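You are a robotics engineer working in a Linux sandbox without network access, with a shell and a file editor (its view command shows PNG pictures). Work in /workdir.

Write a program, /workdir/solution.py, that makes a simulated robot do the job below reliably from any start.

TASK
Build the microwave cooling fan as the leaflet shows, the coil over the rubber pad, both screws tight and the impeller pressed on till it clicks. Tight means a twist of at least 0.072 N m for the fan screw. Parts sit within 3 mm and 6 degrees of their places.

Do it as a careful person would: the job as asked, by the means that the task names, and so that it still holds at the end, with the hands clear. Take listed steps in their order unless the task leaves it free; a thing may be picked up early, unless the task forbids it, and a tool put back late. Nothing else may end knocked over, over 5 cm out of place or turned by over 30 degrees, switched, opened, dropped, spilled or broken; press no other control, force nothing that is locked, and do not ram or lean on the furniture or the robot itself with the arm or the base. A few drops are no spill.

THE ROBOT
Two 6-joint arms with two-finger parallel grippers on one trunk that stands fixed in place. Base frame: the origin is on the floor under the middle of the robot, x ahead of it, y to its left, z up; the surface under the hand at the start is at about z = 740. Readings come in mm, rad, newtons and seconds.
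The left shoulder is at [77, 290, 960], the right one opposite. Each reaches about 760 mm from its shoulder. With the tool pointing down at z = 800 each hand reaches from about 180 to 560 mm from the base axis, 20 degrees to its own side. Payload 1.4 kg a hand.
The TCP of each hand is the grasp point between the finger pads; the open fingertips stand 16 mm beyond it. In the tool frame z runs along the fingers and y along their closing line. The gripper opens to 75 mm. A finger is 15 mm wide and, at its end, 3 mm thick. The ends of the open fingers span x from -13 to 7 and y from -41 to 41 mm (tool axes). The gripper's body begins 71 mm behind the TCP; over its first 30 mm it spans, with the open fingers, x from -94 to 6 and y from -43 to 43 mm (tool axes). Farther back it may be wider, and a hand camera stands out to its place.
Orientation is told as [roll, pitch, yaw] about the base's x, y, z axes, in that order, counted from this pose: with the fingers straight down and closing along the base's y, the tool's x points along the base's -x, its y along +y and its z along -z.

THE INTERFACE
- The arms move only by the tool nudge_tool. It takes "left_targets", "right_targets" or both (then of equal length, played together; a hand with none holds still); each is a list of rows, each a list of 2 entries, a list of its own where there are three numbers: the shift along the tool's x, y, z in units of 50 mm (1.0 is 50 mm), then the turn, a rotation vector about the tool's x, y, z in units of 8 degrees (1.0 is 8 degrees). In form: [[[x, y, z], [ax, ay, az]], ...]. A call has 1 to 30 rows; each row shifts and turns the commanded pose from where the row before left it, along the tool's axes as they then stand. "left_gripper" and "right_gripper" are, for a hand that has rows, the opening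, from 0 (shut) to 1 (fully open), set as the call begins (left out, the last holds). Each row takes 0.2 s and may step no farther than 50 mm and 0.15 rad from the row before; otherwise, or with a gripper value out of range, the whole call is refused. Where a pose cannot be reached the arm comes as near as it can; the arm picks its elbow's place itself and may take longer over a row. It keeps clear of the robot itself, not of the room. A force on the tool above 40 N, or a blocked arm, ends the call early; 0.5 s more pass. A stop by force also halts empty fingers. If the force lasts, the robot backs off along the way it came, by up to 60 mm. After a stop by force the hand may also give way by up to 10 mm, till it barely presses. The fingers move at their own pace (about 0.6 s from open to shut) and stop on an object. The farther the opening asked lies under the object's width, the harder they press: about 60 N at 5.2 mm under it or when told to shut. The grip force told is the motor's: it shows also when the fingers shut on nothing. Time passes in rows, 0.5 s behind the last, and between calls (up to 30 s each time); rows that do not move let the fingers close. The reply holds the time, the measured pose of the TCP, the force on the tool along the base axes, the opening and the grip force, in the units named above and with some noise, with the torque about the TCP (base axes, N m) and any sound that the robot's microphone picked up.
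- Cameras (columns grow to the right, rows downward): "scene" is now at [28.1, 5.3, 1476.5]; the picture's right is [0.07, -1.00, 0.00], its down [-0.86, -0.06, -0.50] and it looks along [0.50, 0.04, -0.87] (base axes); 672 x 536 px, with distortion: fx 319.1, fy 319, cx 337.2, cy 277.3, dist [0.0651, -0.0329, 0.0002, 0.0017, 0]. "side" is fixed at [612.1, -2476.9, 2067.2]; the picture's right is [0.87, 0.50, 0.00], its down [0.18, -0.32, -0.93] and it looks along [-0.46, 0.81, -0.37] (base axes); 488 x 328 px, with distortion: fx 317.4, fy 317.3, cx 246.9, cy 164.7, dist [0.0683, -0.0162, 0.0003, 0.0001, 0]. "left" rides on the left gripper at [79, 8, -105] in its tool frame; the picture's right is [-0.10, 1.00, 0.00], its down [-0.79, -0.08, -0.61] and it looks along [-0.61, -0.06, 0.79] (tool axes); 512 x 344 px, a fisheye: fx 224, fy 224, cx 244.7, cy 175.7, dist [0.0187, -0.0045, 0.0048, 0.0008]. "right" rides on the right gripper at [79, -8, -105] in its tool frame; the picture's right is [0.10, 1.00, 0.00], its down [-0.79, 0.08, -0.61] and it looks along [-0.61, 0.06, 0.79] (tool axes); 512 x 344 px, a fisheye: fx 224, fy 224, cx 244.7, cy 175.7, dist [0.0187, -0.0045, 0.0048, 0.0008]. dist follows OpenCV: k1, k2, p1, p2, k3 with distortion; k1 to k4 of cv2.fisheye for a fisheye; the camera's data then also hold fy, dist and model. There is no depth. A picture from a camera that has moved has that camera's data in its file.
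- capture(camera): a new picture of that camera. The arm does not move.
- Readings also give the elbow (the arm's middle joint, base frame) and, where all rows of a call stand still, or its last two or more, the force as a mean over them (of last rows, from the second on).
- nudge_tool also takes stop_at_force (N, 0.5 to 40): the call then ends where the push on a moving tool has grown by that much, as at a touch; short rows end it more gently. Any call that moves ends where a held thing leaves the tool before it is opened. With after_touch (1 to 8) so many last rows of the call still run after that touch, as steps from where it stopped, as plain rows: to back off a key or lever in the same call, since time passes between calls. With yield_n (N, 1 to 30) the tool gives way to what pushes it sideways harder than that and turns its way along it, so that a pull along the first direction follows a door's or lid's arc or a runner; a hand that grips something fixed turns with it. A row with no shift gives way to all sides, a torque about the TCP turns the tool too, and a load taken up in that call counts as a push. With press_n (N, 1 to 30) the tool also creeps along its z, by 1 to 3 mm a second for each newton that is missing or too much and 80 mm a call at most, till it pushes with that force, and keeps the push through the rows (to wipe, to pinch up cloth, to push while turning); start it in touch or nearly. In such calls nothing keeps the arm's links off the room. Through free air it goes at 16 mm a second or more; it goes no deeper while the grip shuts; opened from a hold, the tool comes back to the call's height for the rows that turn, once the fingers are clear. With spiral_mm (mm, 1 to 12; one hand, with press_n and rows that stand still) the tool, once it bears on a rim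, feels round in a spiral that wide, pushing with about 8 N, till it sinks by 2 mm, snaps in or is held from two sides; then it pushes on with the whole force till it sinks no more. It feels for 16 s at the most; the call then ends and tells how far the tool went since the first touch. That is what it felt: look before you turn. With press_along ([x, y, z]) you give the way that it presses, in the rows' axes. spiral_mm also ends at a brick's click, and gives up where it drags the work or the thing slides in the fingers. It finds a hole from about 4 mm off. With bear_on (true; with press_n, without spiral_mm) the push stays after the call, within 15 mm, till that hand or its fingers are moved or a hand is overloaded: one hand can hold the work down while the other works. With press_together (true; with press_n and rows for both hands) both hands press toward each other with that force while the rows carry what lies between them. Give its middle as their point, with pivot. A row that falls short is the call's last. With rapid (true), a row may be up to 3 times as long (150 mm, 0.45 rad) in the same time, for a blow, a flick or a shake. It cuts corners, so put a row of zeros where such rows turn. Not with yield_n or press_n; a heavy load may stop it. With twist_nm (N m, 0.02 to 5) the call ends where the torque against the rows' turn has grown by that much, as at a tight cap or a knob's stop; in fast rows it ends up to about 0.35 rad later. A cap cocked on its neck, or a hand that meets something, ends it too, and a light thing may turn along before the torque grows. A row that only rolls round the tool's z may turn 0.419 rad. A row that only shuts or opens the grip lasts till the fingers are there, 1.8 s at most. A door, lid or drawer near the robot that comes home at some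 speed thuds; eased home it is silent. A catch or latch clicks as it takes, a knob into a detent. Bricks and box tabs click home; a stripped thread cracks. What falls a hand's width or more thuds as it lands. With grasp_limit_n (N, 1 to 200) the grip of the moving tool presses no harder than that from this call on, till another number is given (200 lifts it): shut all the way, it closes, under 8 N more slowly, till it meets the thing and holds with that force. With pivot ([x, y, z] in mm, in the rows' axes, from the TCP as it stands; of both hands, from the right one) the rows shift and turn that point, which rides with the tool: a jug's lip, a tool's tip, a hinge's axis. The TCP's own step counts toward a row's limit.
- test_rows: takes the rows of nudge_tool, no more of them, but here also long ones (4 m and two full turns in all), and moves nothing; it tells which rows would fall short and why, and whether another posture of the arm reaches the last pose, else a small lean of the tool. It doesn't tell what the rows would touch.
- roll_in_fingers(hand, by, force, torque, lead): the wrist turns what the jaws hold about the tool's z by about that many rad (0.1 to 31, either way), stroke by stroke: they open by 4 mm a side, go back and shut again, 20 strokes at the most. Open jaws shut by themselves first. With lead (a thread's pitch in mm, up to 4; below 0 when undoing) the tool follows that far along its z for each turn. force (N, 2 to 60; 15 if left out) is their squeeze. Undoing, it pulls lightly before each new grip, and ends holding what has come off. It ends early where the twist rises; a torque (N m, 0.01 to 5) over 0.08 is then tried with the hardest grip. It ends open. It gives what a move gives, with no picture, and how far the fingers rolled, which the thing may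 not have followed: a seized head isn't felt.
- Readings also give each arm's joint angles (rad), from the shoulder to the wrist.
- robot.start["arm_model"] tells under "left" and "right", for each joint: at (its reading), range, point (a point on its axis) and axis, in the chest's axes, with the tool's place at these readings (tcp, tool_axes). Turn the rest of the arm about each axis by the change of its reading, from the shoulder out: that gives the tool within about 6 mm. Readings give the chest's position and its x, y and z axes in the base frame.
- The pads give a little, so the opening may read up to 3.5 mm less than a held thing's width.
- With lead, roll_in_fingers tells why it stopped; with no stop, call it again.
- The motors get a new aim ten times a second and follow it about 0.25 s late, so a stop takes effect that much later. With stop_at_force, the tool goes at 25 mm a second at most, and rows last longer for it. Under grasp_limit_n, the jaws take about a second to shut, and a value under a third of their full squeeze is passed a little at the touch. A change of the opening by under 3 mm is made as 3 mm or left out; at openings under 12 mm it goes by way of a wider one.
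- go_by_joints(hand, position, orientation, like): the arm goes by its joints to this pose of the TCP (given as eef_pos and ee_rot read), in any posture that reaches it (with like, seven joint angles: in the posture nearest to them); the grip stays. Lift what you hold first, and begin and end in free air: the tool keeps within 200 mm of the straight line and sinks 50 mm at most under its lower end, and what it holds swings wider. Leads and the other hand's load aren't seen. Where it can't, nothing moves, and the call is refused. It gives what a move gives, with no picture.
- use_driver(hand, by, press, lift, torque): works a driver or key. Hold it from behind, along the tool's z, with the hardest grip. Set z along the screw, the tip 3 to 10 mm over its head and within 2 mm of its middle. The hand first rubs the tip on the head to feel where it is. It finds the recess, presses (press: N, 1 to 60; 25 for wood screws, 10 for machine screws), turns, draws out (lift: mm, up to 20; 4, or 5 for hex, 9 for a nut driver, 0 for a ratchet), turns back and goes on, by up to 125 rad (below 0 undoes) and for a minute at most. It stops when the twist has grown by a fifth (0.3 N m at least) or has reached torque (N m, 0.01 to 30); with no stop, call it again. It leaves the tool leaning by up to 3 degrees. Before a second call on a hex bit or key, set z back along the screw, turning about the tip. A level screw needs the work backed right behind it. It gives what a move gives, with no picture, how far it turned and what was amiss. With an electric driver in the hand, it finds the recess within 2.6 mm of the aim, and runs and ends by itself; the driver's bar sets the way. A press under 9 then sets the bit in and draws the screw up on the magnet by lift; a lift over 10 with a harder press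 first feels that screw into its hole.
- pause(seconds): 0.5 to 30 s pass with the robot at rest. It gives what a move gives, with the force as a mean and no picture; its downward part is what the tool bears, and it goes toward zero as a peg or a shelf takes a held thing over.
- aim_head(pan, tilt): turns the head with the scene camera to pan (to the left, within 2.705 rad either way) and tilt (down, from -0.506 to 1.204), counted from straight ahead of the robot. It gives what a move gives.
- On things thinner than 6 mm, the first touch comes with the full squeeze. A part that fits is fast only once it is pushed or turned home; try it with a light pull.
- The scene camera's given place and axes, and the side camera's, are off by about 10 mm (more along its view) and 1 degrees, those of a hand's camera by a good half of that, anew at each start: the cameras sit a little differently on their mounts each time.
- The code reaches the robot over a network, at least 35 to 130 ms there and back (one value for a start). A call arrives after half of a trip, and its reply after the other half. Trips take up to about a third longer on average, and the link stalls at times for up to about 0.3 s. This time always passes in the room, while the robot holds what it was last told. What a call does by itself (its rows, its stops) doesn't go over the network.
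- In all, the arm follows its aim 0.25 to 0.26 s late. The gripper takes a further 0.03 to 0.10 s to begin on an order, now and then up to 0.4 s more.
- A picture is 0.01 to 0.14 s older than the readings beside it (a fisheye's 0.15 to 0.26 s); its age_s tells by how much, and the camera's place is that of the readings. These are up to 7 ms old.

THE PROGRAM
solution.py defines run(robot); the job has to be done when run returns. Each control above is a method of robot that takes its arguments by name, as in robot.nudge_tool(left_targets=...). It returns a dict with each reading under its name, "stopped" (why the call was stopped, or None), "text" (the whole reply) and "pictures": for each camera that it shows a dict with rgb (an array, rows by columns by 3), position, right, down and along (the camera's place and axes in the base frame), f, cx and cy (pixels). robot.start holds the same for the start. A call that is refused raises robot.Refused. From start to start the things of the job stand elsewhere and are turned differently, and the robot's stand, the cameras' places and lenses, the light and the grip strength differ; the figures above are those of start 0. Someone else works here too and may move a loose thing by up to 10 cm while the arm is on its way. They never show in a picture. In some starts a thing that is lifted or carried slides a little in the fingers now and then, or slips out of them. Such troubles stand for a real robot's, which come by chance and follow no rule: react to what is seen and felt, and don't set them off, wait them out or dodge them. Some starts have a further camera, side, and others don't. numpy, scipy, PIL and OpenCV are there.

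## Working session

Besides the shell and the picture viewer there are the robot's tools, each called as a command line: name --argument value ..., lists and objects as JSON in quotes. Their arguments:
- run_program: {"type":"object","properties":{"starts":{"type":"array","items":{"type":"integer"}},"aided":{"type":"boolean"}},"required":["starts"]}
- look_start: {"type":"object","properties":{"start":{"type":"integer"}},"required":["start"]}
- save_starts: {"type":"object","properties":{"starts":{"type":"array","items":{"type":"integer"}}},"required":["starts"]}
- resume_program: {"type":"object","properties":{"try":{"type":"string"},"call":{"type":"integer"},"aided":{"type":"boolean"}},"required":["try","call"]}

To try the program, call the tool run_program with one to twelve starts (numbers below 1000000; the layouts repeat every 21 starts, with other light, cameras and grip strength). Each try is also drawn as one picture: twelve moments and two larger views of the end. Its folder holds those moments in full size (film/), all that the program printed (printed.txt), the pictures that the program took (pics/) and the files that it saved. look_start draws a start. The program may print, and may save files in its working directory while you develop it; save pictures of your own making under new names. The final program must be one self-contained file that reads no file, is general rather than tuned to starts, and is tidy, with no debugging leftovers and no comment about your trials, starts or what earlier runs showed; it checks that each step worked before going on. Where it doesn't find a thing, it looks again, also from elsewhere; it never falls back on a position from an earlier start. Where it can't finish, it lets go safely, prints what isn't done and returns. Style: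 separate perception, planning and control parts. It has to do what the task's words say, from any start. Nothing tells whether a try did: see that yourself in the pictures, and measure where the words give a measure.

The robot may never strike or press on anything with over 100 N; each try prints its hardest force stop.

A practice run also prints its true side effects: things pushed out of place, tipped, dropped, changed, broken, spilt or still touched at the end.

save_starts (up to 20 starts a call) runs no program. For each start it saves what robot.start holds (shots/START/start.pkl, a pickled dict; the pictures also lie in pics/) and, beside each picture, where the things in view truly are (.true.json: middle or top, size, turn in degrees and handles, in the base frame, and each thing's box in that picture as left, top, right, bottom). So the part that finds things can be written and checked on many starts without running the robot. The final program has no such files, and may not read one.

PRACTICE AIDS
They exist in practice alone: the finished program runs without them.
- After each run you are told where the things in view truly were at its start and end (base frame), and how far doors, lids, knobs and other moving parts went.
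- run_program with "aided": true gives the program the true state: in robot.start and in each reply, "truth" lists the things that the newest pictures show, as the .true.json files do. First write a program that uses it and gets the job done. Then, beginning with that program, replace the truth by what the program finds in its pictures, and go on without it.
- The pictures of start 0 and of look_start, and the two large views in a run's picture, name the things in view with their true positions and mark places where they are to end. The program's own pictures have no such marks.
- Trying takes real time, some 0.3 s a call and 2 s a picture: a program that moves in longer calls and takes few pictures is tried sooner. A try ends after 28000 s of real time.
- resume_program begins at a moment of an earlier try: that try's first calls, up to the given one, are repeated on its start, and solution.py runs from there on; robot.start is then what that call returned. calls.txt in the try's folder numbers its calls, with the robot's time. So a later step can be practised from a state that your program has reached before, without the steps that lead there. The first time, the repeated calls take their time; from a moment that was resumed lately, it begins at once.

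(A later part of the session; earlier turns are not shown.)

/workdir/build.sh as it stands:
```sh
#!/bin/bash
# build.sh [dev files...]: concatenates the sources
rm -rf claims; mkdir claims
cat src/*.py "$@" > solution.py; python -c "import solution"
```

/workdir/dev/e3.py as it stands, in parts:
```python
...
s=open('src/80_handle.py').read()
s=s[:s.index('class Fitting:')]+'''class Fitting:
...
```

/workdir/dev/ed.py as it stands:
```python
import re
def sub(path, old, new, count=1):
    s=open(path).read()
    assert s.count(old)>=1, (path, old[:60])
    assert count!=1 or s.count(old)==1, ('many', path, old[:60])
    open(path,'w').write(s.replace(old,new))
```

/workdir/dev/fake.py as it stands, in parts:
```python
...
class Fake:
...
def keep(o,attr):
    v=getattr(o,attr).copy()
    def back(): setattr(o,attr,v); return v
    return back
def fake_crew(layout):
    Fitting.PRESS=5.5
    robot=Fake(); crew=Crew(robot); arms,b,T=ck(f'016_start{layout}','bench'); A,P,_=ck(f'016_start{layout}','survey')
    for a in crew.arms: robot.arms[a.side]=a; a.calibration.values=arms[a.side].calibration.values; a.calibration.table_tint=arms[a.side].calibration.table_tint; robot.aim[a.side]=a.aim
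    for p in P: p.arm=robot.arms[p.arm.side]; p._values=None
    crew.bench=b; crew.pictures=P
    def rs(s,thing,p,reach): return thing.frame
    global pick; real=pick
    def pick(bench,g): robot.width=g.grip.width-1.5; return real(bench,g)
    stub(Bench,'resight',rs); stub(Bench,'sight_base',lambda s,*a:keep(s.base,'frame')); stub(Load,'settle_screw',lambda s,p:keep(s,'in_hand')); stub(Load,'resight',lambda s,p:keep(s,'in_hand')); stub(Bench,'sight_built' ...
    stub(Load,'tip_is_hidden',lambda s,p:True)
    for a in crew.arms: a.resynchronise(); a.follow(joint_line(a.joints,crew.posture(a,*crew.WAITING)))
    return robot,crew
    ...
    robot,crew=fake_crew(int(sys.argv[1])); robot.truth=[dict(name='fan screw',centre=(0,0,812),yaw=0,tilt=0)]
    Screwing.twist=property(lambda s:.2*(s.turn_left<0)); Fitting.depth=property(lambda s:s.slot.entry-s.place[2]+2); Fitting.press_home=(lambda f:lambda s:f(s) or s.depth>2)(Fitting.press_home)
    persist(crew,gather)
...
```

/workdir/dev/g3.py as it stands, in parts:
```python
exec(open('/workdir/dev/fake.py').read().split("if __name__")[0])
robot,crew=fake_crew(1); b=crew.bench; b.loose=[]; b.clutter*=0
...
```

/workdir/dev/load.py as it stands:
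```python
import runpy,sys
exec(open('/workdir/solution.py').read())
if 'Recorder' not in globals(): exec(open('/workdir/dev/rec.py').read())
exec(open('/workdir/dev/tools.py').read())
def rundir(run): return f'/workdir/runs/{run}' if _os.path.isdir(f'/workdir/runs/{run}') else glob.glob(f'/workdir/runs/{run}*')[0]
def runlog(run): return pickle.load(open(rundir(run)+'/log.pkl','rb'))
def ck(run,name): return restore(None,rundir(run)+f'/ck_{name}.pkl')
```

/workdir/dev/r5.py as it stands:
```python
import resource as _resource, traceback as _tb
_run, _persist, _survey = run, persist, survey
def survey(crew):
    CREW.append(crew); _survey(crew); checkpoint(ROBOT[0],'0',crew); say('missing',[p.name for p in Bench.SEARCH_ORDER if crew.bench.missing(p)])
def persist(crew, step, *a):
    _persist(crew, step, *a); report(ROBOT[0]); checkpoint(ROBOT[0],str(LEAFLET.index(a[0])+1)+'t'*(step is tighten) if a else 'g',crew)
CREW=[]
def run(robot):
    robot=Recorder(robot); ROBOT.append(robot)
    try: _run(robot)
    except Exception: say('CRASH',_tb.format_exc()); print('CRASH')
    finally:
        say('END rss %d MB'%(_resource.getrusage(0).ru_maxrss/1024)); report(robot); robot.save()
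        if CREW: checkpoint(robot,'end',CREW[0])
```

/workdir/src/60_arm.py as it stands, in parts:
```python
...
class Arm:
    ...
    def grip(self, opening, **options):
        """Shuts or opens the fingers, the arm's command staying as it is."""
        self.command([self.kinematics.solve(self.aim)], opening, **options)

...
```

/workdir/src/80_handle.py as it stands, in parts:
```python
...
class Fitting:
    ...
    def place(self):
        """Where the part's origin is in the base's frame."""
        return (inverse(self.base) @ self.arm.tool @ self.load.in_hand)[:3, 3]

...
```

```bash
cd /workdir; python - <<'E'
exec(open('/workdir/dev/ed.py').read())
F='/workdir/dev/fake.py'
sub(F,"def pick(bench,g): robot.width=g.grip.width-1.5; return real(bench,g)","def pick(bench,g,t): robot.width=g.grip.width-1.5; return real(bench,g,t)")
sub(F,"lambda s,*a:keep(s.base,'frame')","lambda s,*a,**k:keep(s.base,'frame')")
sub(F,"crew.bench=b; crew.pictures=P","crew.bench=b; crew.pictures=P; b.built={}")
sub(F,"s.slot.entry-s.place[2]+2","s.stage.entry-s.place[2]+2")
E
(timeout 500 python dev/fake.py 1 16 > /tmp/fake.txt 2>&1 &) ; timeout 550 python dev/g1.py 026_start252 026_start233 026_start255 026_start257 026_start258 026_start242 025_start243 026_start245 026_start268 026_start249 026_start250 026_start251 2>&1 | cut -c1-175; tail -22 /tmp/fake.txt
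```

```text
LAYOUT 026_start252 [538.38 -88.99] 1.54
  DRAG grommet left [711.51 143.86 745.2 ] -0.15801778484121654
  DRAG grommet left [667.75 154.35 745.2 ] -0.3630083272084127
  DRAG screw right [674.86 -49.89 743.58] 3.7686958940465316
  screw        r RELAY cost 5.1 (pick 5.1 open 37 askew 0.50 bend 0.49) tilt pick -0.70 place -0.70 J6 -1.5 bend 1.52 grip 8 [633. -67.] [335.   6.]
  cpu 16.0
LAYOUT 026_start233 [ 509.12 -143.18] 1.26
  screw        r RELAY cost 3.6 (pick 2.0 open 41 askew 1.00 bend 0.66) tilt pick -0.60 place -0.60 J6 -1.4 bend 1.43 grip 8 [ 634. -170.] [341.  18.]
  cpu 12.9
LAYOUT 026_start255 [464.63  10.05] -1.81
  cpu 10.0
LAYOUT 026_start257 [368.99 -45.88] 0.92
  cpu 6.3
LAYOUT 026_start258 [523.58  29.1 ] -0.45
  DRAG collar left [694.33  47.74 745.17] 5.363165075985068
  DRAG spacer left [701.77 325.49 745.05] -0.24831368194474857
  grommet      l RELAY cost 3.6 (pick 1.0 open 40 askew -0.00 bend 0.57) tilt pick -0.70 place -0.70 J6 1.4 bend 1.42 grip 18 [692. 174.] [349.  -7.]
  stator       l RELAY cost 3.3 (pick 0.2 open 75 askew -0.00 bend 1.06) tilt pick -0.10 place -0.09 J6 0.6 bend 0.85 grip 59 [490. 421.] [363. -50.]
  screw        l RELAY cost 3.0 (pick 0.6 open 37 askew 0.50 bend 1.39) tilt pick 0.10 place 0.10 J6 -1.5 bend 1.70 grip 8 [400.  35.] [347.  98.]
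  cpu 14.2
LAYOUT 026_start242 [334.69 107.05] 0.09
  spacer       l RELAY cost 3.3 (pick 2.5 open 36 askew -0.00 bend 1.89) tilt pick 0.70 place 0.70 J6 1.6 bend 1.16 grip 14 [190. 206.] [449.  -1.]
  screw        l RELAY cost 3.3 (pick 0.7 open 33 askew -0.25 bend 1.53) tilt pick 0.30 place 0.30 J6 -1.6 bend 0.82 grip 8 [253. -43.] [445.  -8.]
  cpu 11.0
LAYOUT 025_start243 [535.71  29.03] 1.58
  cpu 9.2
LAYOUT 026_start245 [ 556.62 -118.83] 0.17
  stator       r  cost 3.3 (pick 2.3 open 75 askew -0.00 bend 0.99) tilt pick -0.41 place -0.40 J6 0.2 bend 0.76 grip 69 [438.  69.] [ 557. -121.]
  spacer       l RELAY cost 3.2 (pick 1.1 open 36 askew -0.00 bend 0.68) tilt pick -0.76 place -0.76 J6 0.2 bend 1.75 grip 14 [654.  37.] [377. -71.]
  screw        r RELAY cost 4.5 (pick 3.2 open 39 askew -0.75 bend 0.65) tilt pick -0.70 place -0.70 J6 -1.3 bend 1.68 grip 8 [ 674. -323.] [371. -61.]
  cpu 13.2
LAYOUT 026_start268 [507.45   5.59] 2.80
  cpu 11.5
LAYOUT 026_start249 [552.16  12.78] 3.14
  grommet      l  cost 3.0 (pick 0.6 open 40 askew -0.00 bend 1.19) tilt pick -0.70 place -0.70 J6 0.5 bend 0.86 grip 18 [634. 227.] [575.  15.]
  stator       l RELAY cost 4.8 (pick 0.1 open 75 askew -0.00 bend 1.32) tilt pick 0.02 place -0.03 J6 -0.6 bend 1.08 grip 59 [433. 243.] [447. 132.]
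  stator       l  cost 3.9 (pick 2.5 open 75 askew -0.00 bend 1.62) tilt pick -0.62 place -0.60 J6 -0.5 bend 0.68 grip 69 [435. 129.] [552.  15.]
  cpu 20.7
LAYOUT 026_start250 [455.61 -26.12] 2.97
  stator       l RELAY cost 3.4 (pick 2.7 open 75 askew -0.00 bend 0.76) tilt pick -0.72 place -0.73 J6 1.1 bend 1.92 grip 69 [662. 258.] [336.  95.]
  screw        r RELAY cost 3.1 (pick 1.5 open 41 askew 1.00 bend 0.97) tilt pick -0.60 place -0.60 J6 -0.2 bend 1.92 grip 8 [ 608. -106.] [331.  -6.]
  cpu 10.9
LAYOUT 026_start251 [497.8    1.18] -0.11
  screw        r RELAY cost 3.1 (pick 1.2 open 41 askew 1.00 bend 0.87) tilt pick -0.10 place -0.10 J6 -1.2 bend 1.35 grip 8 [ 513. -154.] [329.   6.]
  cpu 9.8
fit the grommet t 37 calls 25 cpu 4
fit the grommet t 67 calls 45 cpu 5
fit the flat bridge t 101 calls 67 cpu 6
fit the spacer t 135 calls 88 cpu 7
fit the spacer t 164 calls 108 cpu 9
fit the rotor t 187 calls 125 cpu 9
fit the stator t 224 calls 145 cpu 10
fit the spacer t 255 calls 165 cpu 12
fit the spacer t 290 calls 186 cpu 13
fit the blue bridge t 320 calls 210 cpu 14
fit the screw t 373 calls 246 cpu 18
fit the screw t 425 calls 281 cpu 21
tighten a screw t 544 calls 352 cpu 24
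tighten a screw t 688 calls 437 cpu 28
fit the collar t 718 calls 457 cpu 30
fit the impeller t 749 calls 477 cpu 31
```

```bash
cd /workdir; ./build.sh dev/rec.py dev/r5.py; df -h /workdir | tail -1; du -sh runs store 2>/dev/null
```

```text
/dev/vda        252G  9.1G   73G  12% /
4.3G	runs
3.2G	store
```

run_program --starts '[312,306,314,300,310,308,294,297,296,304,313]' --aided true

```text
start 312: the program ran to its end; ended at 2060 s after 1329 calls; force stops 0; side effects: none; picture: runs/027_start312/film.png
truly, at the start (base frame, mm): fan base middle [545.0, 25.0, 776.0], turned -179.0 degrees; rubber grommet middle [622.0, 241.0, 745.0], turned -59.0 degrees; brass spacer middle [302.0, 234.0, 745.0], turned -171.0 degrees; brass spacer middle [572.0, -126.0, 745.0], turned -81.0 degrees; rubber grommet middle [302.0, 187.0, 745.0], turned -136.0 degrees; brass spacer middle [396.0, 59.0, 745.0], turned 83.0 degrees; brass spacer middle [387.0, 149.0, 745.0], turned -84.0 degrees; flat bearing bridge middle [322.0, 299.0, 744.0], turned -60.0 degrees; fan rotor middle [440.0, 127.0, 781.0], turned -130.0 degrees; fan stator middle [419.0, 253.0, 754.0], turned 72.0 degrees; blue bearing bridge middle [319.0, 120.0, 746.0], turned 167.0 degrees; thrust collar middle [442.0, 15.0, 745.0], turned -124.0 degrees; fan impeller middle [321.0, -101.0, 753.0], turned 8.0 degrees; fan screw block middle [442.0, -150.0, 748.0], turned -90.0 degrees; green screwdriver middle [506.0, -262.0, 755.0], turned -19.0 degrees; stator rest middle [496.0, 360.0, 745.0], turned -90.0 degrees
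truly, at the end (base frame, mm): fan base middle [548.0, 22.0, 776.0], turned 178.0 degrees; rubber grommet middle [525.0, 25.0, 757.0], turned -126.0 degrees; brass spacer middle [571.0, 23.0, 803.0], turned -92.0 degrees; brass spacer middle [526.0, 25.0, 803.0], turned -90.0 degrees; brass spacer middle [526.0, 25.0, 775.0], turned 179.0 degrees; flat bearing bridge middle [548.0, 25.0, 766.0], turned -1.0 degrees; fan rotor middle [548.0, 25.0, 799.0], turned -86.0 degrees; fan stator middle [547.0, 11.0, 789.0], turned 178.0 degrees; blue bearing bridge middle [549.0, 25.0, 814.0], turned 0.0 degrees; thrust collar middle [442.0, 15.0, 745.0], turned -124.0 degrees; fan impeller middle [321.0, -165.0, 753.0], turned 7.0 degrees; fan screw middle [526.0, 25.0, 811.0], turned -87.0 degrees; fan screw middle [571.0, 24.0, 811.0], turned -130.0 degrees; stator rest middle [496.0, 360.0, 745.0], turned -90.0 degrees; green screwdriver middle [506.0, -262.0, 755.0], turned -19.0 degrees; fan screw block middle [442.0, -150.0, 748.0], turned -90.0 degrees
Trouble: the screw does not go onto the blue bridge.
Trouble: the screw has passed beside its hole.
Trouble: the screw has passed beside its hole.
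Trouble: the fingers have missed the screw's head.
Trouble: the left hand has lost its hold.
Trouble: the fingers have missed the screw's head.
Trouble: the left hand has lost its hold.
Trouble: the fingers have missed the screw's head.
Trouble: the left hand has lost its hold.
Trouble: the fingers have missed the screw's head.
Trouble: the right hand has lost its hold.
Trouble: the left hand has lost its hold.
Trouble: the fingers have missed the screw's head.
Trouble: the fingers have missed the screw's head.
Trouble: the right hand has lost its hold.
Trouble: the fingers have missed the screw's head.
Trouble: the fingers have missed the screw's head.
Given up, as the fingers have missed the screw's head. Not done: tighten a screw; fit the collar; fit the impeller.

start 306: the program ran to its end; ended at 1458 s after 780 calls; force stops 0; side effects: none; picture: runs/027_start306/film.png
truly, at the start (base frame, mm): fan base middle [545.0, 31.0, 776.0], turned 90.0 degrees; rubber grommet middle [436.0, 234.0, 745.0], turned -117.0 degrees; brass spacer middle [428.0, 65.0, 745.0], turned 97.0 degrees; brass spacer middle [433.0, 15.0, 745.0], turned 6.0 degrees; brass spacer middle [347.0, 48.0, 745.0], turned -143.0 degrees; brass spacer middle [324.0, 407.0, 745.0], turned 155.0 degrees; flat bearing bridge middle [397.0, 155.0, 744.0], turned -119.0 degrees; fan rotor middle [489.0, 381.0, 781.0], turned -173.0 degrees; fan stator middle [342.0, 255.0, 754.0], turned 79.0 degrees; blue bearing bridge middle [566.0, -273.0, 746.0], turned 31.0 degrees; thrust collar middle [282.0, -151.0, 745.0], turned 128.0 degrees; fan impeller middle [556.0, -128.0, 753.0], turned 52.0 degrees; fan screw middle [383.0, 57.0, 743.0], turned -178.0 degrees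; fan screw middle [375.0, -157.0, 744.0], turned 16.0 degrees; stator rest middle [496.0, 310.0, 745.0], turned -90.0 degrees; fan screw block middle [442.0, -200.0, 748.0], turned -90.0 degrees
truly, at the end (base frame, mm): fan base middle [544.0, 31.0, 776.0], turned 90.0 degrees; rubber grommet middle [547.0, 8.0, 757.0], turned -33.0 degrees; brass spacer middle [547.0, 8.0, 775.0], turned 110.0 degrees; rubber grommet middle [547.0, 53.0, 757.0], turned 127.0 degrees; brass spacer middle [546.0, 8.0, 803.0], turned -177.0 degrees; brass spacer middle [546.0, 53.0, 803.0], turned -22.0 degrees; flat bearing bridge middle [547.0, 31.0, 766.0], turned -90.0 degrees; fan rotor middle [547.0, 31.0, 798.0], turned 95.0 degrees; fan stator middle [531.0, 31.0, 789.0], turned 90.0 degrees; blue bearing bridge middle [335.0, -41.0, 749.0], turned 52.0 degrees; thrust collar middle [282.0, -151.0, 745.0], turned 128.0 degrees; fan impeller middle [556.0, -128.0, 753.0], turned 52.0 degrees; fan screw middle [383.0, 57.0, 743.0], turned -178.0 degrees; fan screw middle [375.0, -157.0, 744.0], turned 16.0 degrees; green screwdriver middle [454.0, -353.0, 755.0], turned 7.0 degrees; stator rest middle [496.0, 310.0, 745.0], turned -90.0 degrees
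Trouble: the blue bridge is not where it was.
Trouble: the blue bridge does not go onto the base.
Trouble: the fingers do not come down round the blue bridge.
Trouble: the fingers do not come down round the blue bridge.
Trouble: the blue bridge is not where it was.
Trouble: the blue bridge is not where it was.
Trouble: the blue bridge is not where it was.
Trouble: no blue bridge lies within reach.
Given up, as no blue bridge lies within reach. Not done: fit the blue bridge; fit the screw; fit the screw; tighten a screw; tighten a screw; fit the collar; fit the impeller.

start 314: the program ran to its end; ended at 1711 s after 1048 calls; force stops 0; side effects: none; picture: runs/027_start314/film.png
truly, at the start (base frame, mm): fan base middle [512.0, 2.0, 776.0], turned -6.0 degrees; rubber grommet middle [365.0, 11.0, 745.0], turned -61.0 degrees; brass spacer middle [453.0, -135.0, 745.0], turned 43.0 degrees; brass spacer middle [359.0, 191.0, 745.0], turned 171.0 degrees; rubber grommet middle [397.0, 207.0, 745.0], turned -143.0 degrees; brass spacer middle [310.0, -32.0, 745.0], turned -154.0 degrees; brass spacer middle [624.0, 232.0, 745.0], turned 81.0 degrees; flat bearing bridge middle [354.0, 291.0, 744.0], turned -119.0 degrees; fan rotor middle [453.0, 152.0, 781.0], turned -81.0 degrees; fan stator middle [318.0, 128.0, 754.0], turned -165.0 degrees; blue bearing bridge middle [328.0, -193.0, 746.0], turned 73.0 degrees; thrust collar middle [407.0, 13.0, 745.0], turned 1.0 degrees; fan impeller middle [540.0, -236.0, 753.0], turned -81.0 degrees; stator rest middle [496.0, 260.0, 745.0], turned -90.0 degrees; rotor block middle [552.0, 140.0, 749.0], turned -90.0 degrees; fan screw block middle [442.0, -250.0, 748.0], turned -90.0 degrees
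truly, at the end (base frame, mm): fan base middle [511.0, -2.0, 776.0], turned -4.0 degrees; rubber grommet middle [533.0, -6.0, 757.0], turned -120.0 degrees; brass spacer middle [488.0, -3.0, 775.0], turned 167.0 degrees; rubber grommet middle [488.0, -3.0, 757.0], turned -147.0 degrees; brass spacer middle [488.0, -2.0, 803.0], turned 39.0 degrees; brass spacer middle [533.0, -6.0, 803.0], turned 86.0 degrees; flat bearing bridge middle [510.0, -5.0, 766.0], turned 176.0 degrees; fan rotor middle [511.0, -5.0, 799.0], turned -94.0 degrees; fan stator middle [512.0, 10.0, 789.0], turned -6.0 degrees; blue bearing bridge middle [511.0, -5.0, 814.0], turned -4.0 degrees; thrust collar middle [511.0, -5.0, 825.0], turned 5.0 degrees; fan impeller middle [512.0, -6.0, 844.0], turned -83.0 degrees; fan screw middle [533.0, -6.0, 811.0], turned -90.0 degrees; fan screw middle [488.0, -3.0, 811.0], turned 85.0 degrees; green screwdriver middle [437.0, -406.0, 755.0], turned 15.0 degrees; fan screw block middle [442.0, -250.0, 748.0], turned -90.0 degrees
Trouble: the grommet does not go onto the base.
Trouble: the fingers have missed the screw's head.
Trouble: the fingers have missed the screw's head.
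Trouble: the fingers have missed the screw's head.
The fan is built.

start 300: the program ran to its end; ended at 1599 s after 842 calls; force stops 0; side effects: none; picture: runs/027_start300/film.png
truly, at the start (base frame, mm): fan base middle [529.0, 38.0, 776.0], turned -24.0 degrees; rubber grommet middle [691.0, 188.0, 745.0], turned -86.0 degrees; brass spacer middle [386.0, 259.0, 745.0], turned 47.0 degrees; rubber grommet middle [479.0, -89.0, 745.0], turned -68.0 degrees; brass spacer middle [515.0, 193.0, 745.0], turned -155.0 degrees; brass spacer middle [410.0, 164.0, 745.0], turned 124.0 degrees; flat bearing bridge middle [437.0, 333.0, 744.0], turned 130.0 degrees; fan rotor middle [365.0, 148.0, 781.0], turned -178.0 degrees; fan stator middle [485.0, 429.0, 754.0], turned 54.0 degrees; blue bearing bridge middle [579.0, -94.0, 746.0], turned -169.0 degrees; fan impeller middle [627.0, -215.0, 753.0], turned 14.0 degrees; fan screw middle [397.0, 39.0, 743.0], turned 145.0 degrees; fan screw block middle [492.0, -200.0, 748.0], turned -90.0 degrees; stator rest middle [546.0, 310.0, 745.0], turned -90.0 degrees; rotor block middle [602.0, 190.0, 749.0], turned -90.0 degrees; green screwdriver middle [483.0, -351.0, 755.0], turned 5.0 degrees
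truly, at the end (base frame, mm): fan base middle [528.0, 36.0, 776.0], turned -23.0 degrees; rubber grommet middle [548.0, 25.0, 757.0], turned -163.0 degrees; brass spacer middle [506.0, 42.0, 775.0], turned 153.0 degrees; brass spacer middle [548.0, 25.0, 803.0], turned 55.0 degrees; rubber grommet middle [507.0, 43.0, 757.0], turned 13.0 degrees; brass spacer middle [507.0, 43.0, 803.0], turned -157.0 degrees; flat bearing bridge middle [527.0, 34.0, 766.0], turned 158.0 degrees; fan rotor middle [527.0, 34.0, 799.0], turned -111.0 degrees; fan stator middle [533.0, 47.0, 789.0], turned -23.0 degrees; blue bearing bridge middle [527.0, 33.0, 814.0], turned -22.0 degrees; thrust collar middle [664.0, 61.0, 745.0], turned 120.0 degrees; fan impeller middle [627.0, -215.0, 753.0], turned 14.0 degrees; fan screw middle [506.0, 42.0, 811.0], turned 96.0 degrees; fan screw middle [548.0, 25.0, 815.0], turned -114.0 degrees; green screwdriver middle [483.0, -351.0, 755.0], turned 5.0 degrees; stator rest middle [546.0, 310.0, 745.0], turned -90.0 degrees
Trouble: the screw has passed beside its hole.
Trouble: the screw is not in its place.
Trouble: no screw lies within reach.
Trouble: no screw lies within reach.
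Trouble: no screw lies within reach.
Trouble: no screw lies within reach.
Trouble: no screw lies within reach.
Trouble: no screw lies within reach.
Trouble: no screw lies within reach.
Given up, as no screw lies within reach. Not done: tighten a screw; tighten a screw; fit the collar; fit the impeller.

start 310: the program ran to its end; ended at 1755 s after 1047 calls; force stops 0; side effects: none; picture: runs/027_start310/film.png
truly, at the start (base frame, mm): fan base middle [510.0, 18.0, 776.0], turned 162.0 degrees; rubber grommet middle [388.0, 5.0, 745.0], turned -162.0 degrees; brass spacer middle [518.0, -107.0, 745.0], turned -153.0 degrees; rubber grommet middle [469.0, -89.0, 745.0], turned -12.0 degrees; brass spacer middle [327.0, 49.0, 745.0], turned 72.0 degrees; brass spacer middle [360.0, 140.0, 745.0], turned 78.0 degrees; flat bearing bridge middle [426.0, 419.0, 744.0], turned -73.0 degrees; fan rotor middle [419.0, 249.0, 781.0], turned -56.0 degrees; fan stator middle [461.0, 428.0, 756.0], turned 11.0 degrees; blue bearing bridge middle [315.0, 88.0, 746.0], turned -179.0 degrees; thrust collar middle [480.0, 219.0, 745.0], turned -49.0 degrees; fan impeller middle [575.0, -231.0, 753.0], turned -180.0 degrees; fan screw block middle [442.0, -200.0, 748.0], turned -90.0 degrees; green screwdriver middle [408.0, -331.0, 755.0], turned -6.0 degrees; stator rest middle [496.0, 310.0, 745.0], turned -90.0 degrees
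truly, at the end (base frame, mm): fan base middle [510.0, 19.0, 776.0], turned 162.0 degrees; rubber grommet middle [532.0, 14.0, 757.0], turned 175.0 degrees; brass spacer middle [532.0, 14.0, 803.0], turned -153.0 degrees; brass spacer middle [489.0, 28.0, 803.0], turned 177.0 degrees; rubber grommet middle [489.0, 29.0, 757.0], turned -58.0 degrees; flat bearing bridge middle [510.0, 21.0, 766.0], turned 162.0 degrees; fan rotor middle [510.0, 21.0, 799.0], turned -47.0 degrees; fan stator middle [506.0, 7.0, 789.0], turned 162.0 degrees; blue bearing bridge middle [510.0, 21.0, 814.0], turned 162.0 degrees; thrust collar middle [510.0, 21.0, 825.0], turned -89.0 degrees; fan impeller middle [511.0, 19.0, 844.0], turned -122.0 degrees; fan screw middle [532.0, 14.0, 811.0], turned -126.0 degrees; fan screw middle [489.0, 28.0, 811.0], turned 168.0 degrees; green screwdriver middle [408.0, -331.0, 755.0], turned -6.0 degrees; stator rest middle [496.0, 310.0, 745.0], turned -90.0 degrees; fan screw block middle [442.0, -200.0, 748.0], turned -90.0 degrees
The fan is built.

start 308: the program ran to its end; ended at 1547 s after 981 calls; force stops 0; side effects: fm block was pushed out of place; picture: runs/027_start308/film.png
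truly, at the start (base frame, mm): fan base middle [547.0, -111.0, 776.0], turned 10.0 degrees; rubber grommet middle [323.0, 77.0, 745.0], turned -97.0 degrees; brass spacer middle [306.0, 217.0, 745.0], turned -35.0 degrees; brass spacer middle [353.0, -228.0, 745.0], turned 97.0 degrees; rubber grommet middle [434.0, 179.0, 745.0], turned -16.0 degrees; brass spacer middle [305.0, -2.0, 745.0], turned -108.0 degrees; flat bearing bridge middle [362.0, -125.0, 744.0], turned -133.0 degrees; fan rotor middle [345.0, 166.0, 781.0], turned -59.0 degrees; fan stator middle [424.0, 77.0, 755.0], turned 54.0 degrees; blue bearing bridge middle [418.0, -265.0, 746.0], turned -21.0 degrees; thrust collar middle [425.0, -81.0, 745.0], turned 127.0 degrees; fan impeller middle [548.0, -315.0, 753.0], turned 117.0 degrees; fan screw middle [339.0, -275.0, 744.0], turned 16.0 degrees; fan screw block middle [442.0, -350.0, 748.0], turned -90.0 degrees; stator rest middle [394.0, 26.0, 745.0], turned -100.0 degrees; rotor block middle [552.0, 40.0, 749.0], turned -90.0 degrees
truly, at the end (base frame, mm): fan base middle [547.0, -112.0, 776.0], turned 10.0 degrees; rubber grommet middle [525.0, -118.0, 757.0], turned -133.0 degrees; brass spacer middle [526.0, -118.0, 803.0], turned -127.0 degrees; brass spacer middle [526.0, -118.0, 775.0], turned -52.0 degrees; brass spacer middle [570.0, -110.0, 803.0], turned -104.0 degrees; flat bearing bridge middle [547.0, -115.0, 766.0], turned -170.0 degrees; fan rotor middle [548.0, -115.0, 799.0], turned -161.0 degrees; fan stator middle [545.0, -100.0, 789.0], turned 10.0 degrees; blue bearing bridge middle [548.0, -115.0, 814.0], turned 10.0 degrees; thrust collar middle [425.0, -81.0, 745.0], turned 127.0 degrees; fan impeller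 middle [548.0, -315.0, 753.0], turned 117.0 degrees; fan screw middle [525.0, -118.0, 811.0], turned 64.0 degrees; fan screw block middle [442.0, -350.0, 748.0], turned -90.0 degrees; green screwdriver middle [525.0, -497.0, 755.0], turned 0.0 degrees
Trouble: the screw has passed beside its hole.
Trouble: the fingers have missed the screw's head.
Trouble: the fingers have missed the screw's head.
Trouble: the right hand has lost its hold.
Trouble: the fingers have missed the screw's head.
Trouble: the fingers have missed the screw's head.
Trouble: the fingers have missed the screw's head.
Trouble: the right hand has lost its hold.
Trouble: the right hand has lost its hold.
Given up, as the right hand has lost its hold. Not done: tighten a screw; fit the collar; fit the impeller.

start 294: the program ran to its end; ended at 1733 s after 1094 calls; force stops 0; side effects: none; picture: runs/027_start294/film.png
truly, at the start (base frame, mm): fan base middle [529.0, -91.0, 776.0], turned 88.0 degrees; rubber grommet middle [321.0, -45.0, 745.0], turned 178.0 degrees; brass spacer middle [433.0, -152.0, 745.0], turned -34.0 degrees; brass spacer middle [373.0, 146.0, 745.0], turned -84.0 degrees; rubber grommet middle [701.0, 143.0, 745.0], turned 179.0 degrees; brass spacer middle [384.0, -315.0, 745.0], turned 168.0 degrees; brass spacer middle [383.0, 16.0, 745.0], turned 168.0 degrees; flat bearing bridge middle [427.0, -80.0, 744.0], turned 115.0 degrees; fan rotor middle [355.0, -276.0, 781.0], turned -178.0 degrees; fan stator middle [508.0, 253.0, 754.0], turned 85.0 degrees; blue bearing bridge middle [346.0, -117.0, 746.0], turned 45.0 degrees; thrust collar middle [601.0, -213.0, 745.0], turned 164.0 degrees; fan impeller middle [564.0, -348.0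, 753.0], turned -85.0 degrees; stator rest middle [496.0, 160.0, 745.0], turned -90.0 degrees; fan screw block middle [442.0, -350.0, 748.0], turned -90.0 degrees; green screwdriver middle [525.0, -462.0, 755.0], turned -18.0 degrees
truly, at the end (base frame, mm): fan base middle [529.0, -91.0, 776.0], turned 88.0 degrees; rubber grommet middle [531.0, -114.0, 757.0], turned -174.0 degrees; brass spacer middle [531.0, -113.0, 775.0], turned -49.0 degrees; brass spacer middle [532.0, -69.0, 803.0], turned -68.0 degrees; rubber grommet middle [532.0, -69.0, 757.0], turned 95.0 degrees; brass spacer middle [531.0, -114.0, 803.0], turned 0.0 degrees; brass spacer middle [532.0, -68.0, 775.0], turned 75.0 degrees; flat bearing bridge middle [531.0, -91.0, 766.0], turned 89.0 degrees; fan rotor middle [532.0, -91.0, 799.0], turned 166.0 degrees; fan stator middle [517.0, -91.0, 789.0], turned 89.0 degrees; blue bearing bridge middle [532.0, -91.0, 814.0], turned -92.0 degrees; thrust collar middle [601.0, -213.0, 745.0], turned 164.0 degrees; fan impeller middle [564.0, -348.0, 753.0], turned -85.0 degrees; fan screw middle [531.0, -114.0, 811.0], turned -98.0 degrees; fan screw middle [532.0, -69.0, 811.0], turned -97.0 degrees; fan screw block middle [442.0, -350.0, 748.0], turned -90.0 degrees
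Trouble: the grommet is not where it was.
Trouble: the screw has passed beside its hole.
Trouble: the fingers have missed the screw's head.
Trouble: the fingers have missed the screw's head.
Trouble: the fingers have missed the screw's head.
Trouble: the fingers have missed the screw's head.
Trouble: the right hand has lost its hold.
Trouble: the fingers have missed the screw's head.
Trouble: the fingers have missed the screw's head.
Trouble: the fingers have missed the screw's head.
Trouble: the fingers have missed the screw's head.
Given up, as the fingers have missed the screw's head. Not done: tighten a screw; fit the collar; fit the impeller.

start 297: the program ran to its end; ended at 1319 s after 638 calls; force stops 0; side effects: none; picture: runs/027_start297/film.png
truly, at the start (base frame, mm): fan base middle [467.0, 5.0, 776.0], turned -104.0 degrees; rubber grommet middle [524.0, -150.0, 745.0], turned 86.0 degrees; rubber grommet middle [421.0, 165.0, 745.0], turned 102.0 degrees; brass spacer middle [309.0, -1.0, 745.0], turned -4.0 degrees; brass spacer middle [490.0, -131.0, 745.0], turned -111.0 degrees; flat bearing bridge middle [386.0, 345.0, 744.0], turned -15.0 degrees; fan rotor middle [618.0, 49.0, 781.0], turned 17.0 degrees; fan stator middle [469.0, 292.0, 758.0], turned -36.0 degrees; blue bearing bridge middle [403.0, -116.0, 746.0], turned -20.0 degrees; fan impeller middle [539.0, -234.0, 753.0], turned -12.0 degrees; fan screw middle [326.0, -118.0, 744.0], turned 144.0 degrees; green screwdriver middle [424.0, -402.0, 755.0], turned 25.0 degrees; stator rest middle [486.0, 249.0, 745.0], turned -89.0 degrees; rotor block middle [552.0, 140.0, 749.0], turned -90.0 degrees; fan screw block middle [442.0, -250.0, 748.0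], turned -90.0 degrees
truly, at the end (base frame, mm): fan base middle [467.0, 5.0, 776.0], turned -104.0 degrees; rubber grommet middle [460.0, -16.0, 757.0], turned 106.0 degrees; brass spacer middle [459.0, -16.0, 803.0], turned -101.0 degrees; brass spacer middle [471.0, 27.0, 803.0], turned 108.0 degrees; rubber grommet middle [471.0, 27.0, 757.0], turned 93.0 degrees; brass spacer middle [460.0, -16.0, 775.0], turned -96.0 degrees; flat bearing bridge middle [465.0, 5.0, 766.0], turned -105.0 degrees; fan rotor middle [465.0, 5.0, 798.0], turned -56.0 degrees; fan stator middle [479.0, 2.0, 789.0], turned -104.0 degrees; blue bearing bridge middle [465.0, 5.0, 814.0], turned -104.0 degrees; thrust collar middle [619.0, -40.0, 745.0], turned -169.0 degrees; fan impeller middle [539.0, -234.0, 753.0], turned -12.0 degrees; fan screw middle [470.0, 27.0, 815.0], turned 55.0 degrees; fan screw middle [346.0, -14.0, 749.0], turned -172.0 degrees; green screwdriver middle [424.0, -402.0, 755.0], turned 25.0 degrees; fan screw block middle [442.0, -250.0, 748.0], turned -90.0 degrees
Trouble: the screw is not where it was.
Trouble: the screw is not where it was.
Trouble: the screw is not where it was.
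Trouble: the screw is not where it was.
Trouble: the screw is not where it was.
Trouble: the screw is not where it was.
Trouble: the screw is not where it was.
Trouble: the screw is not where it was.
Given up, as the screw is not where it was. Not done: fit the screw; tighten a screw; tighten a screw; fit the collar; fit the impeller.

start 296: the program ran to its end; ended at 1582 s after 895 calls; force stops 0; side effects: none; picture: runs/027_start296/film.png
truly, at the start (base frame, mm): fan base middle [528.0, -120.0, 776.0], turned 75.0 degrees; rubber grommet middle [412.0, -14.0, 745.0], turned -179.0 degrees; brass spacer middle [381.0, -130.0, 745.0], turned 8.0 degrees; brass spacer middle [479.0, 84.0, 745.0], turned -156.0 degrees; rubber grommet middle [608.0, 36.0, 745.0], turned 70.0 degrees; brass spacer middle [424.0, -120.0, 745.0], turned 161.0 degrees; brass spacer middle [623.0, 304.0, 745.0], turned -89.0 degrees; flat bearing bridge middle [352.0, 19.0, 744.0], turned -178.0 degrees; fan rotor middle [466.0, 155.0, 781.0], turned 77.0 degrees; fan stator middle [381.0, 238.0, 754.0], turned -5.0 degrees; blue bearing bridge middle [641.0, -70.0, 746.0], turned -64.0 degrees; thrust collar middle [349.0, -39.0, 745.0], turned 50.0 degrees; fan impeller middle [597.0, -295.0, 753.0], turned -63.0 degrees; fan screw block middle [492.0, -300.0, 748.0], turned -90.0 degrees; green screwdriver middle [491.0, -437.0, 755.0], turned -22.0 degrees; rotor block middle [602.0, 90.0, 749.0], turned -90.0 degrees
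truly, at the end (base frame, mm): fan base middle [529.0, -121.0, 776.0], turned 75.0 degrees; rubber grommet middle [525.0, -143.0, 757.0], turned 160.0 degrees; brass spacer middle [538.0, -99.0, 775.0], turned 43.0 degrees; brass spacer middle [525.0, -143.0, 803.0], turned -114.0 degrees; rubber grommet middle [537.0, -99.0, 757.0], turned -53.0 degrees; brass spacer middle [526.0, -143.0, 775.0], turned 169.0 degrees; brass spacer middle [537.0, -99.0, 803.0], turned -171.0 degrees; flat bearing bridge middle [531.0, -121.0, 766.0], turned -105.0 degrees; fan rotor middle [531.0, -121.0, 799.0], turned 118.0 degrees; fan stator middle [517.0, -118.0, 789.0], turned 74.0 degrees; blue bearing bridge middle [532.0, -121.0, 814.0], turned 75.0 degrees; thrust collar middle [531.0, -121.0, 825.0], turned -134.0 degrees; fan impeller middle [533.0, -121.0, 844.0], turned -35.0 degrees; fan screw middle [537.0, -99.0, 811.0], turned 57.0 degrees; fan screw middle [525.0, -143.0, 811.0], turned -50.0 degrees; green screwdriver middle [491.0, -437.0, 755.0], turned -22.0 degrees
Trouble: the right hand has lost its hold.
Trouble: the fingers did not get hold of the screw.
Trouble: the screw is not where it was.
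Trouble: the screw is not where it was.
Trouble: the collar is not where it was.
The fan is built.

start 304: the program ran to its end; ended at 1478 s after 731 calls; force stops 0; side effects: none; picture: runs/027_start304/film.png
truly, at the start (base frame, mm): fan base middle [484.0, -38.0, 776.0], turned -93.0 degrees; rubber grommet middle [744.0, 168.0, 745.0], turned -44.0 degrees; brass spacer middle [427.0, 363.0, 745.0], turned 55.0 degrees; rubber grommet middle [504.0, 117.0, 745.0], turned -5.0 degrees; brass spacer middle [424.0, 221.0, 745.0], turned -105.0 degrees; brass spacer middle [535.0, -179.0, 745.0], turned -83.0 degrees; flat bearing bridge middle [611.0, 61.0, 744.0], turned 77.0 degrees; fan rotor middle [345.0, 280.0, 781.0], turned 162.0 degrees; fan stator middle [585.0, 282.0, 758.0], turned 110.0 degrees; blue bearing bridge middle [378.0, -100.0, 746.0], turned 107.0 degrees; thrust collar middle [349.0, 103.0, 745.0], turned 149.0 degrees; fan impeller middle [389.0, -269.0, 753.0], turned -21.0 degrees; fan screw middle [330.0, -106.0, 743.0], turned -70.0 degrees; fan screw block middle [492.0, -250.0, 748.0], turned -90.0 degrees; green screwdriver middle [480.0, -405.0, 755.0], turned -1.0 degrees; stator rest middle [533.0, 255.0, 745.0], turned -94.0 degrees
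truly, at the end (base frame, mm): fan base middle [484.0, -38.0, 776.0], turned -93.0 degrees; rubber grommet middle [481.0, -61.0, 757.0], turned 65.0 degrees; brass spacer middle [480.0, -61.0, 775.0], turned -91.0 degrees; brass spacer middle [480.0, -60.0, 803.0], turned -7.0 degrees; rubber grommet middle [483.0, -15.0, 757.0], turned -73.0 degrees; brass spacer middle [483.0, -16.0, 803.0], turned -125.0 degrees; brass spacer middle [482.0, -15.0, 775.0], turned 5.0 degrees; flat bearing bridge middle [481.0, -37.0, 766.0], turned 87.0 degrees; fan rotor middle [481.0, -38.0, 798.0], turned 160.0 degrees; fan stator middle [496.0, -39.0, 789.0], turned -93.0 degrees; blue bearing bridge middle [481.0, -38.0, 814.0], turned 87.0 degrees; thrust collar middle [349.0, 103.0, 745.0], turned 149.0 degrees; fan impeller middle [389.0, -269.0, 753.0], turned -21.0 degrees; fan screw middle [352.0, -112.0, 749.0], turned -26.0 degrees; fan screw middle [483.0, -15.0, 815.0], turned 67.0 degrees; green screwdriver middle [480.0, -405.0, 755.0], turned -1.0 degrees
Trouble: the grommet is not where it was.
Trouble: the left arm does not reach there.
Trouble: the right arm does not reach there.
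Trouble: the screw is not where it was.
Trouble: the screw is not where it was.
Trouble: the screw is not where it was.
Trouble: the screw is not where it was.
Trouble: the screw is not where it was.
Trouble: the screw is not where it was.
Trouble: the screw is not where it was.
Given up, as the screw is not where it was. Not done: fit the screw; tighten a screw; tighten a screw; fit the collar; fit the impeller.

start 313: the program ran to its end; ended at 1612 s after 916 calls; force stops 0; side effects: none; picture: runs/027_start313/film.png
truly, at the start (base frame, mm): fan base middle [472.0, -26.0, 776.0], turned 170.0 degrees; rubber grommet middle [647.0, 357.0, 745.0], turned -31.0 degrees; brass spacer middle [536.0, 78.0, 745.0], turned 99.0 degrees; brass spacer middle [489.0, 77.0, 745.0], turned -80.0 degrees; rubber grommet middle [325.0, 183.0, 745.0], turned -90.0 degrees; brass spacer middle [382.0, 252.0, 745.0], turned -76.0 degrees; brass spacer middle [318.0, 120.0, 745.0], turned 91.0 degrees; flat bearing bridge middle [434.0, 358.0, 744.0], turned -10.0 degrees; fan rotor middle [378.0, 167.0, 781.0], turned -63.0 degrees; fan stator middle [676.0, 259.0, 754.0], turned 155.0 degrees; blue bearing bridge middle [356.0, -177.0, 746.0], turned -151.0 degrees; fan impeller middle [551.0, -227.0, 753.0], turned -92.0 degrees; fan screw middle [420.0, -179.0, 744.0], turned -26.0 degrees; fan screw block middle [442.0, -250.0, 748.0], turned -90.0 degrees; stator rest middle [496.0, 260.0, 745.0], turned -90.0 degrees; rotor block middle [552.0, 140.0, 749.0], turned -90.0 degrees
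truly, at the end (base frame, mm): fan base middle [472.0, -26.0, 776.0], turned 170.0 degrees; rubber grommet middle [450.0, -20.0, 757.0], turned -153.0 degrees; brass spacer middle [451.0, -20.0, 803.0], turned 124.0 degrees; brass spacer middle [495.0, -28.0, 803.0], turned -120.0 degrees; brass spacer middle [450.0, -20.0, 775.0], turned 60.0 degrees; flat bearing bridge middle [472.0, -24.0, 766.0], turned -11.0 degrees; fan rotor middle [472.0, -23.0, 799.0], turned -165.0 degrees; fan stator middle [470.0, -38.0, 789.0], turned 170.0 degrees; blue bearing bridge middle [473.0, -23.0, 814.0], turned 170.0 degrees; thrust collar middle [473.0, -23.0, 825.0], turned 36.0 degrees; fan impeller middle [471.0, -23.0, 844.0], turned 143.0 degrees; fan screw middle [495.0, -28.0, 811.0], turned -55.0 degrees; fan screw middle [451.0, -20.0, 811.0], turned -177.0 degrees; green screwdriver middle [416.0, -402.0, 755.0], turned 9.0 degrees; fan screw block middle [442.0, -250.0, 748.0], turned -90.0 degrees; stator rest middle [496.0, 260.0, 745.0], turned -90.0 degrees
Trouble: the blue bridge is not where it was.
Trouble: the screw does not go onto the blue bridge.
Trouble: the screw has passed beside its hole.
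The fan is built.
```

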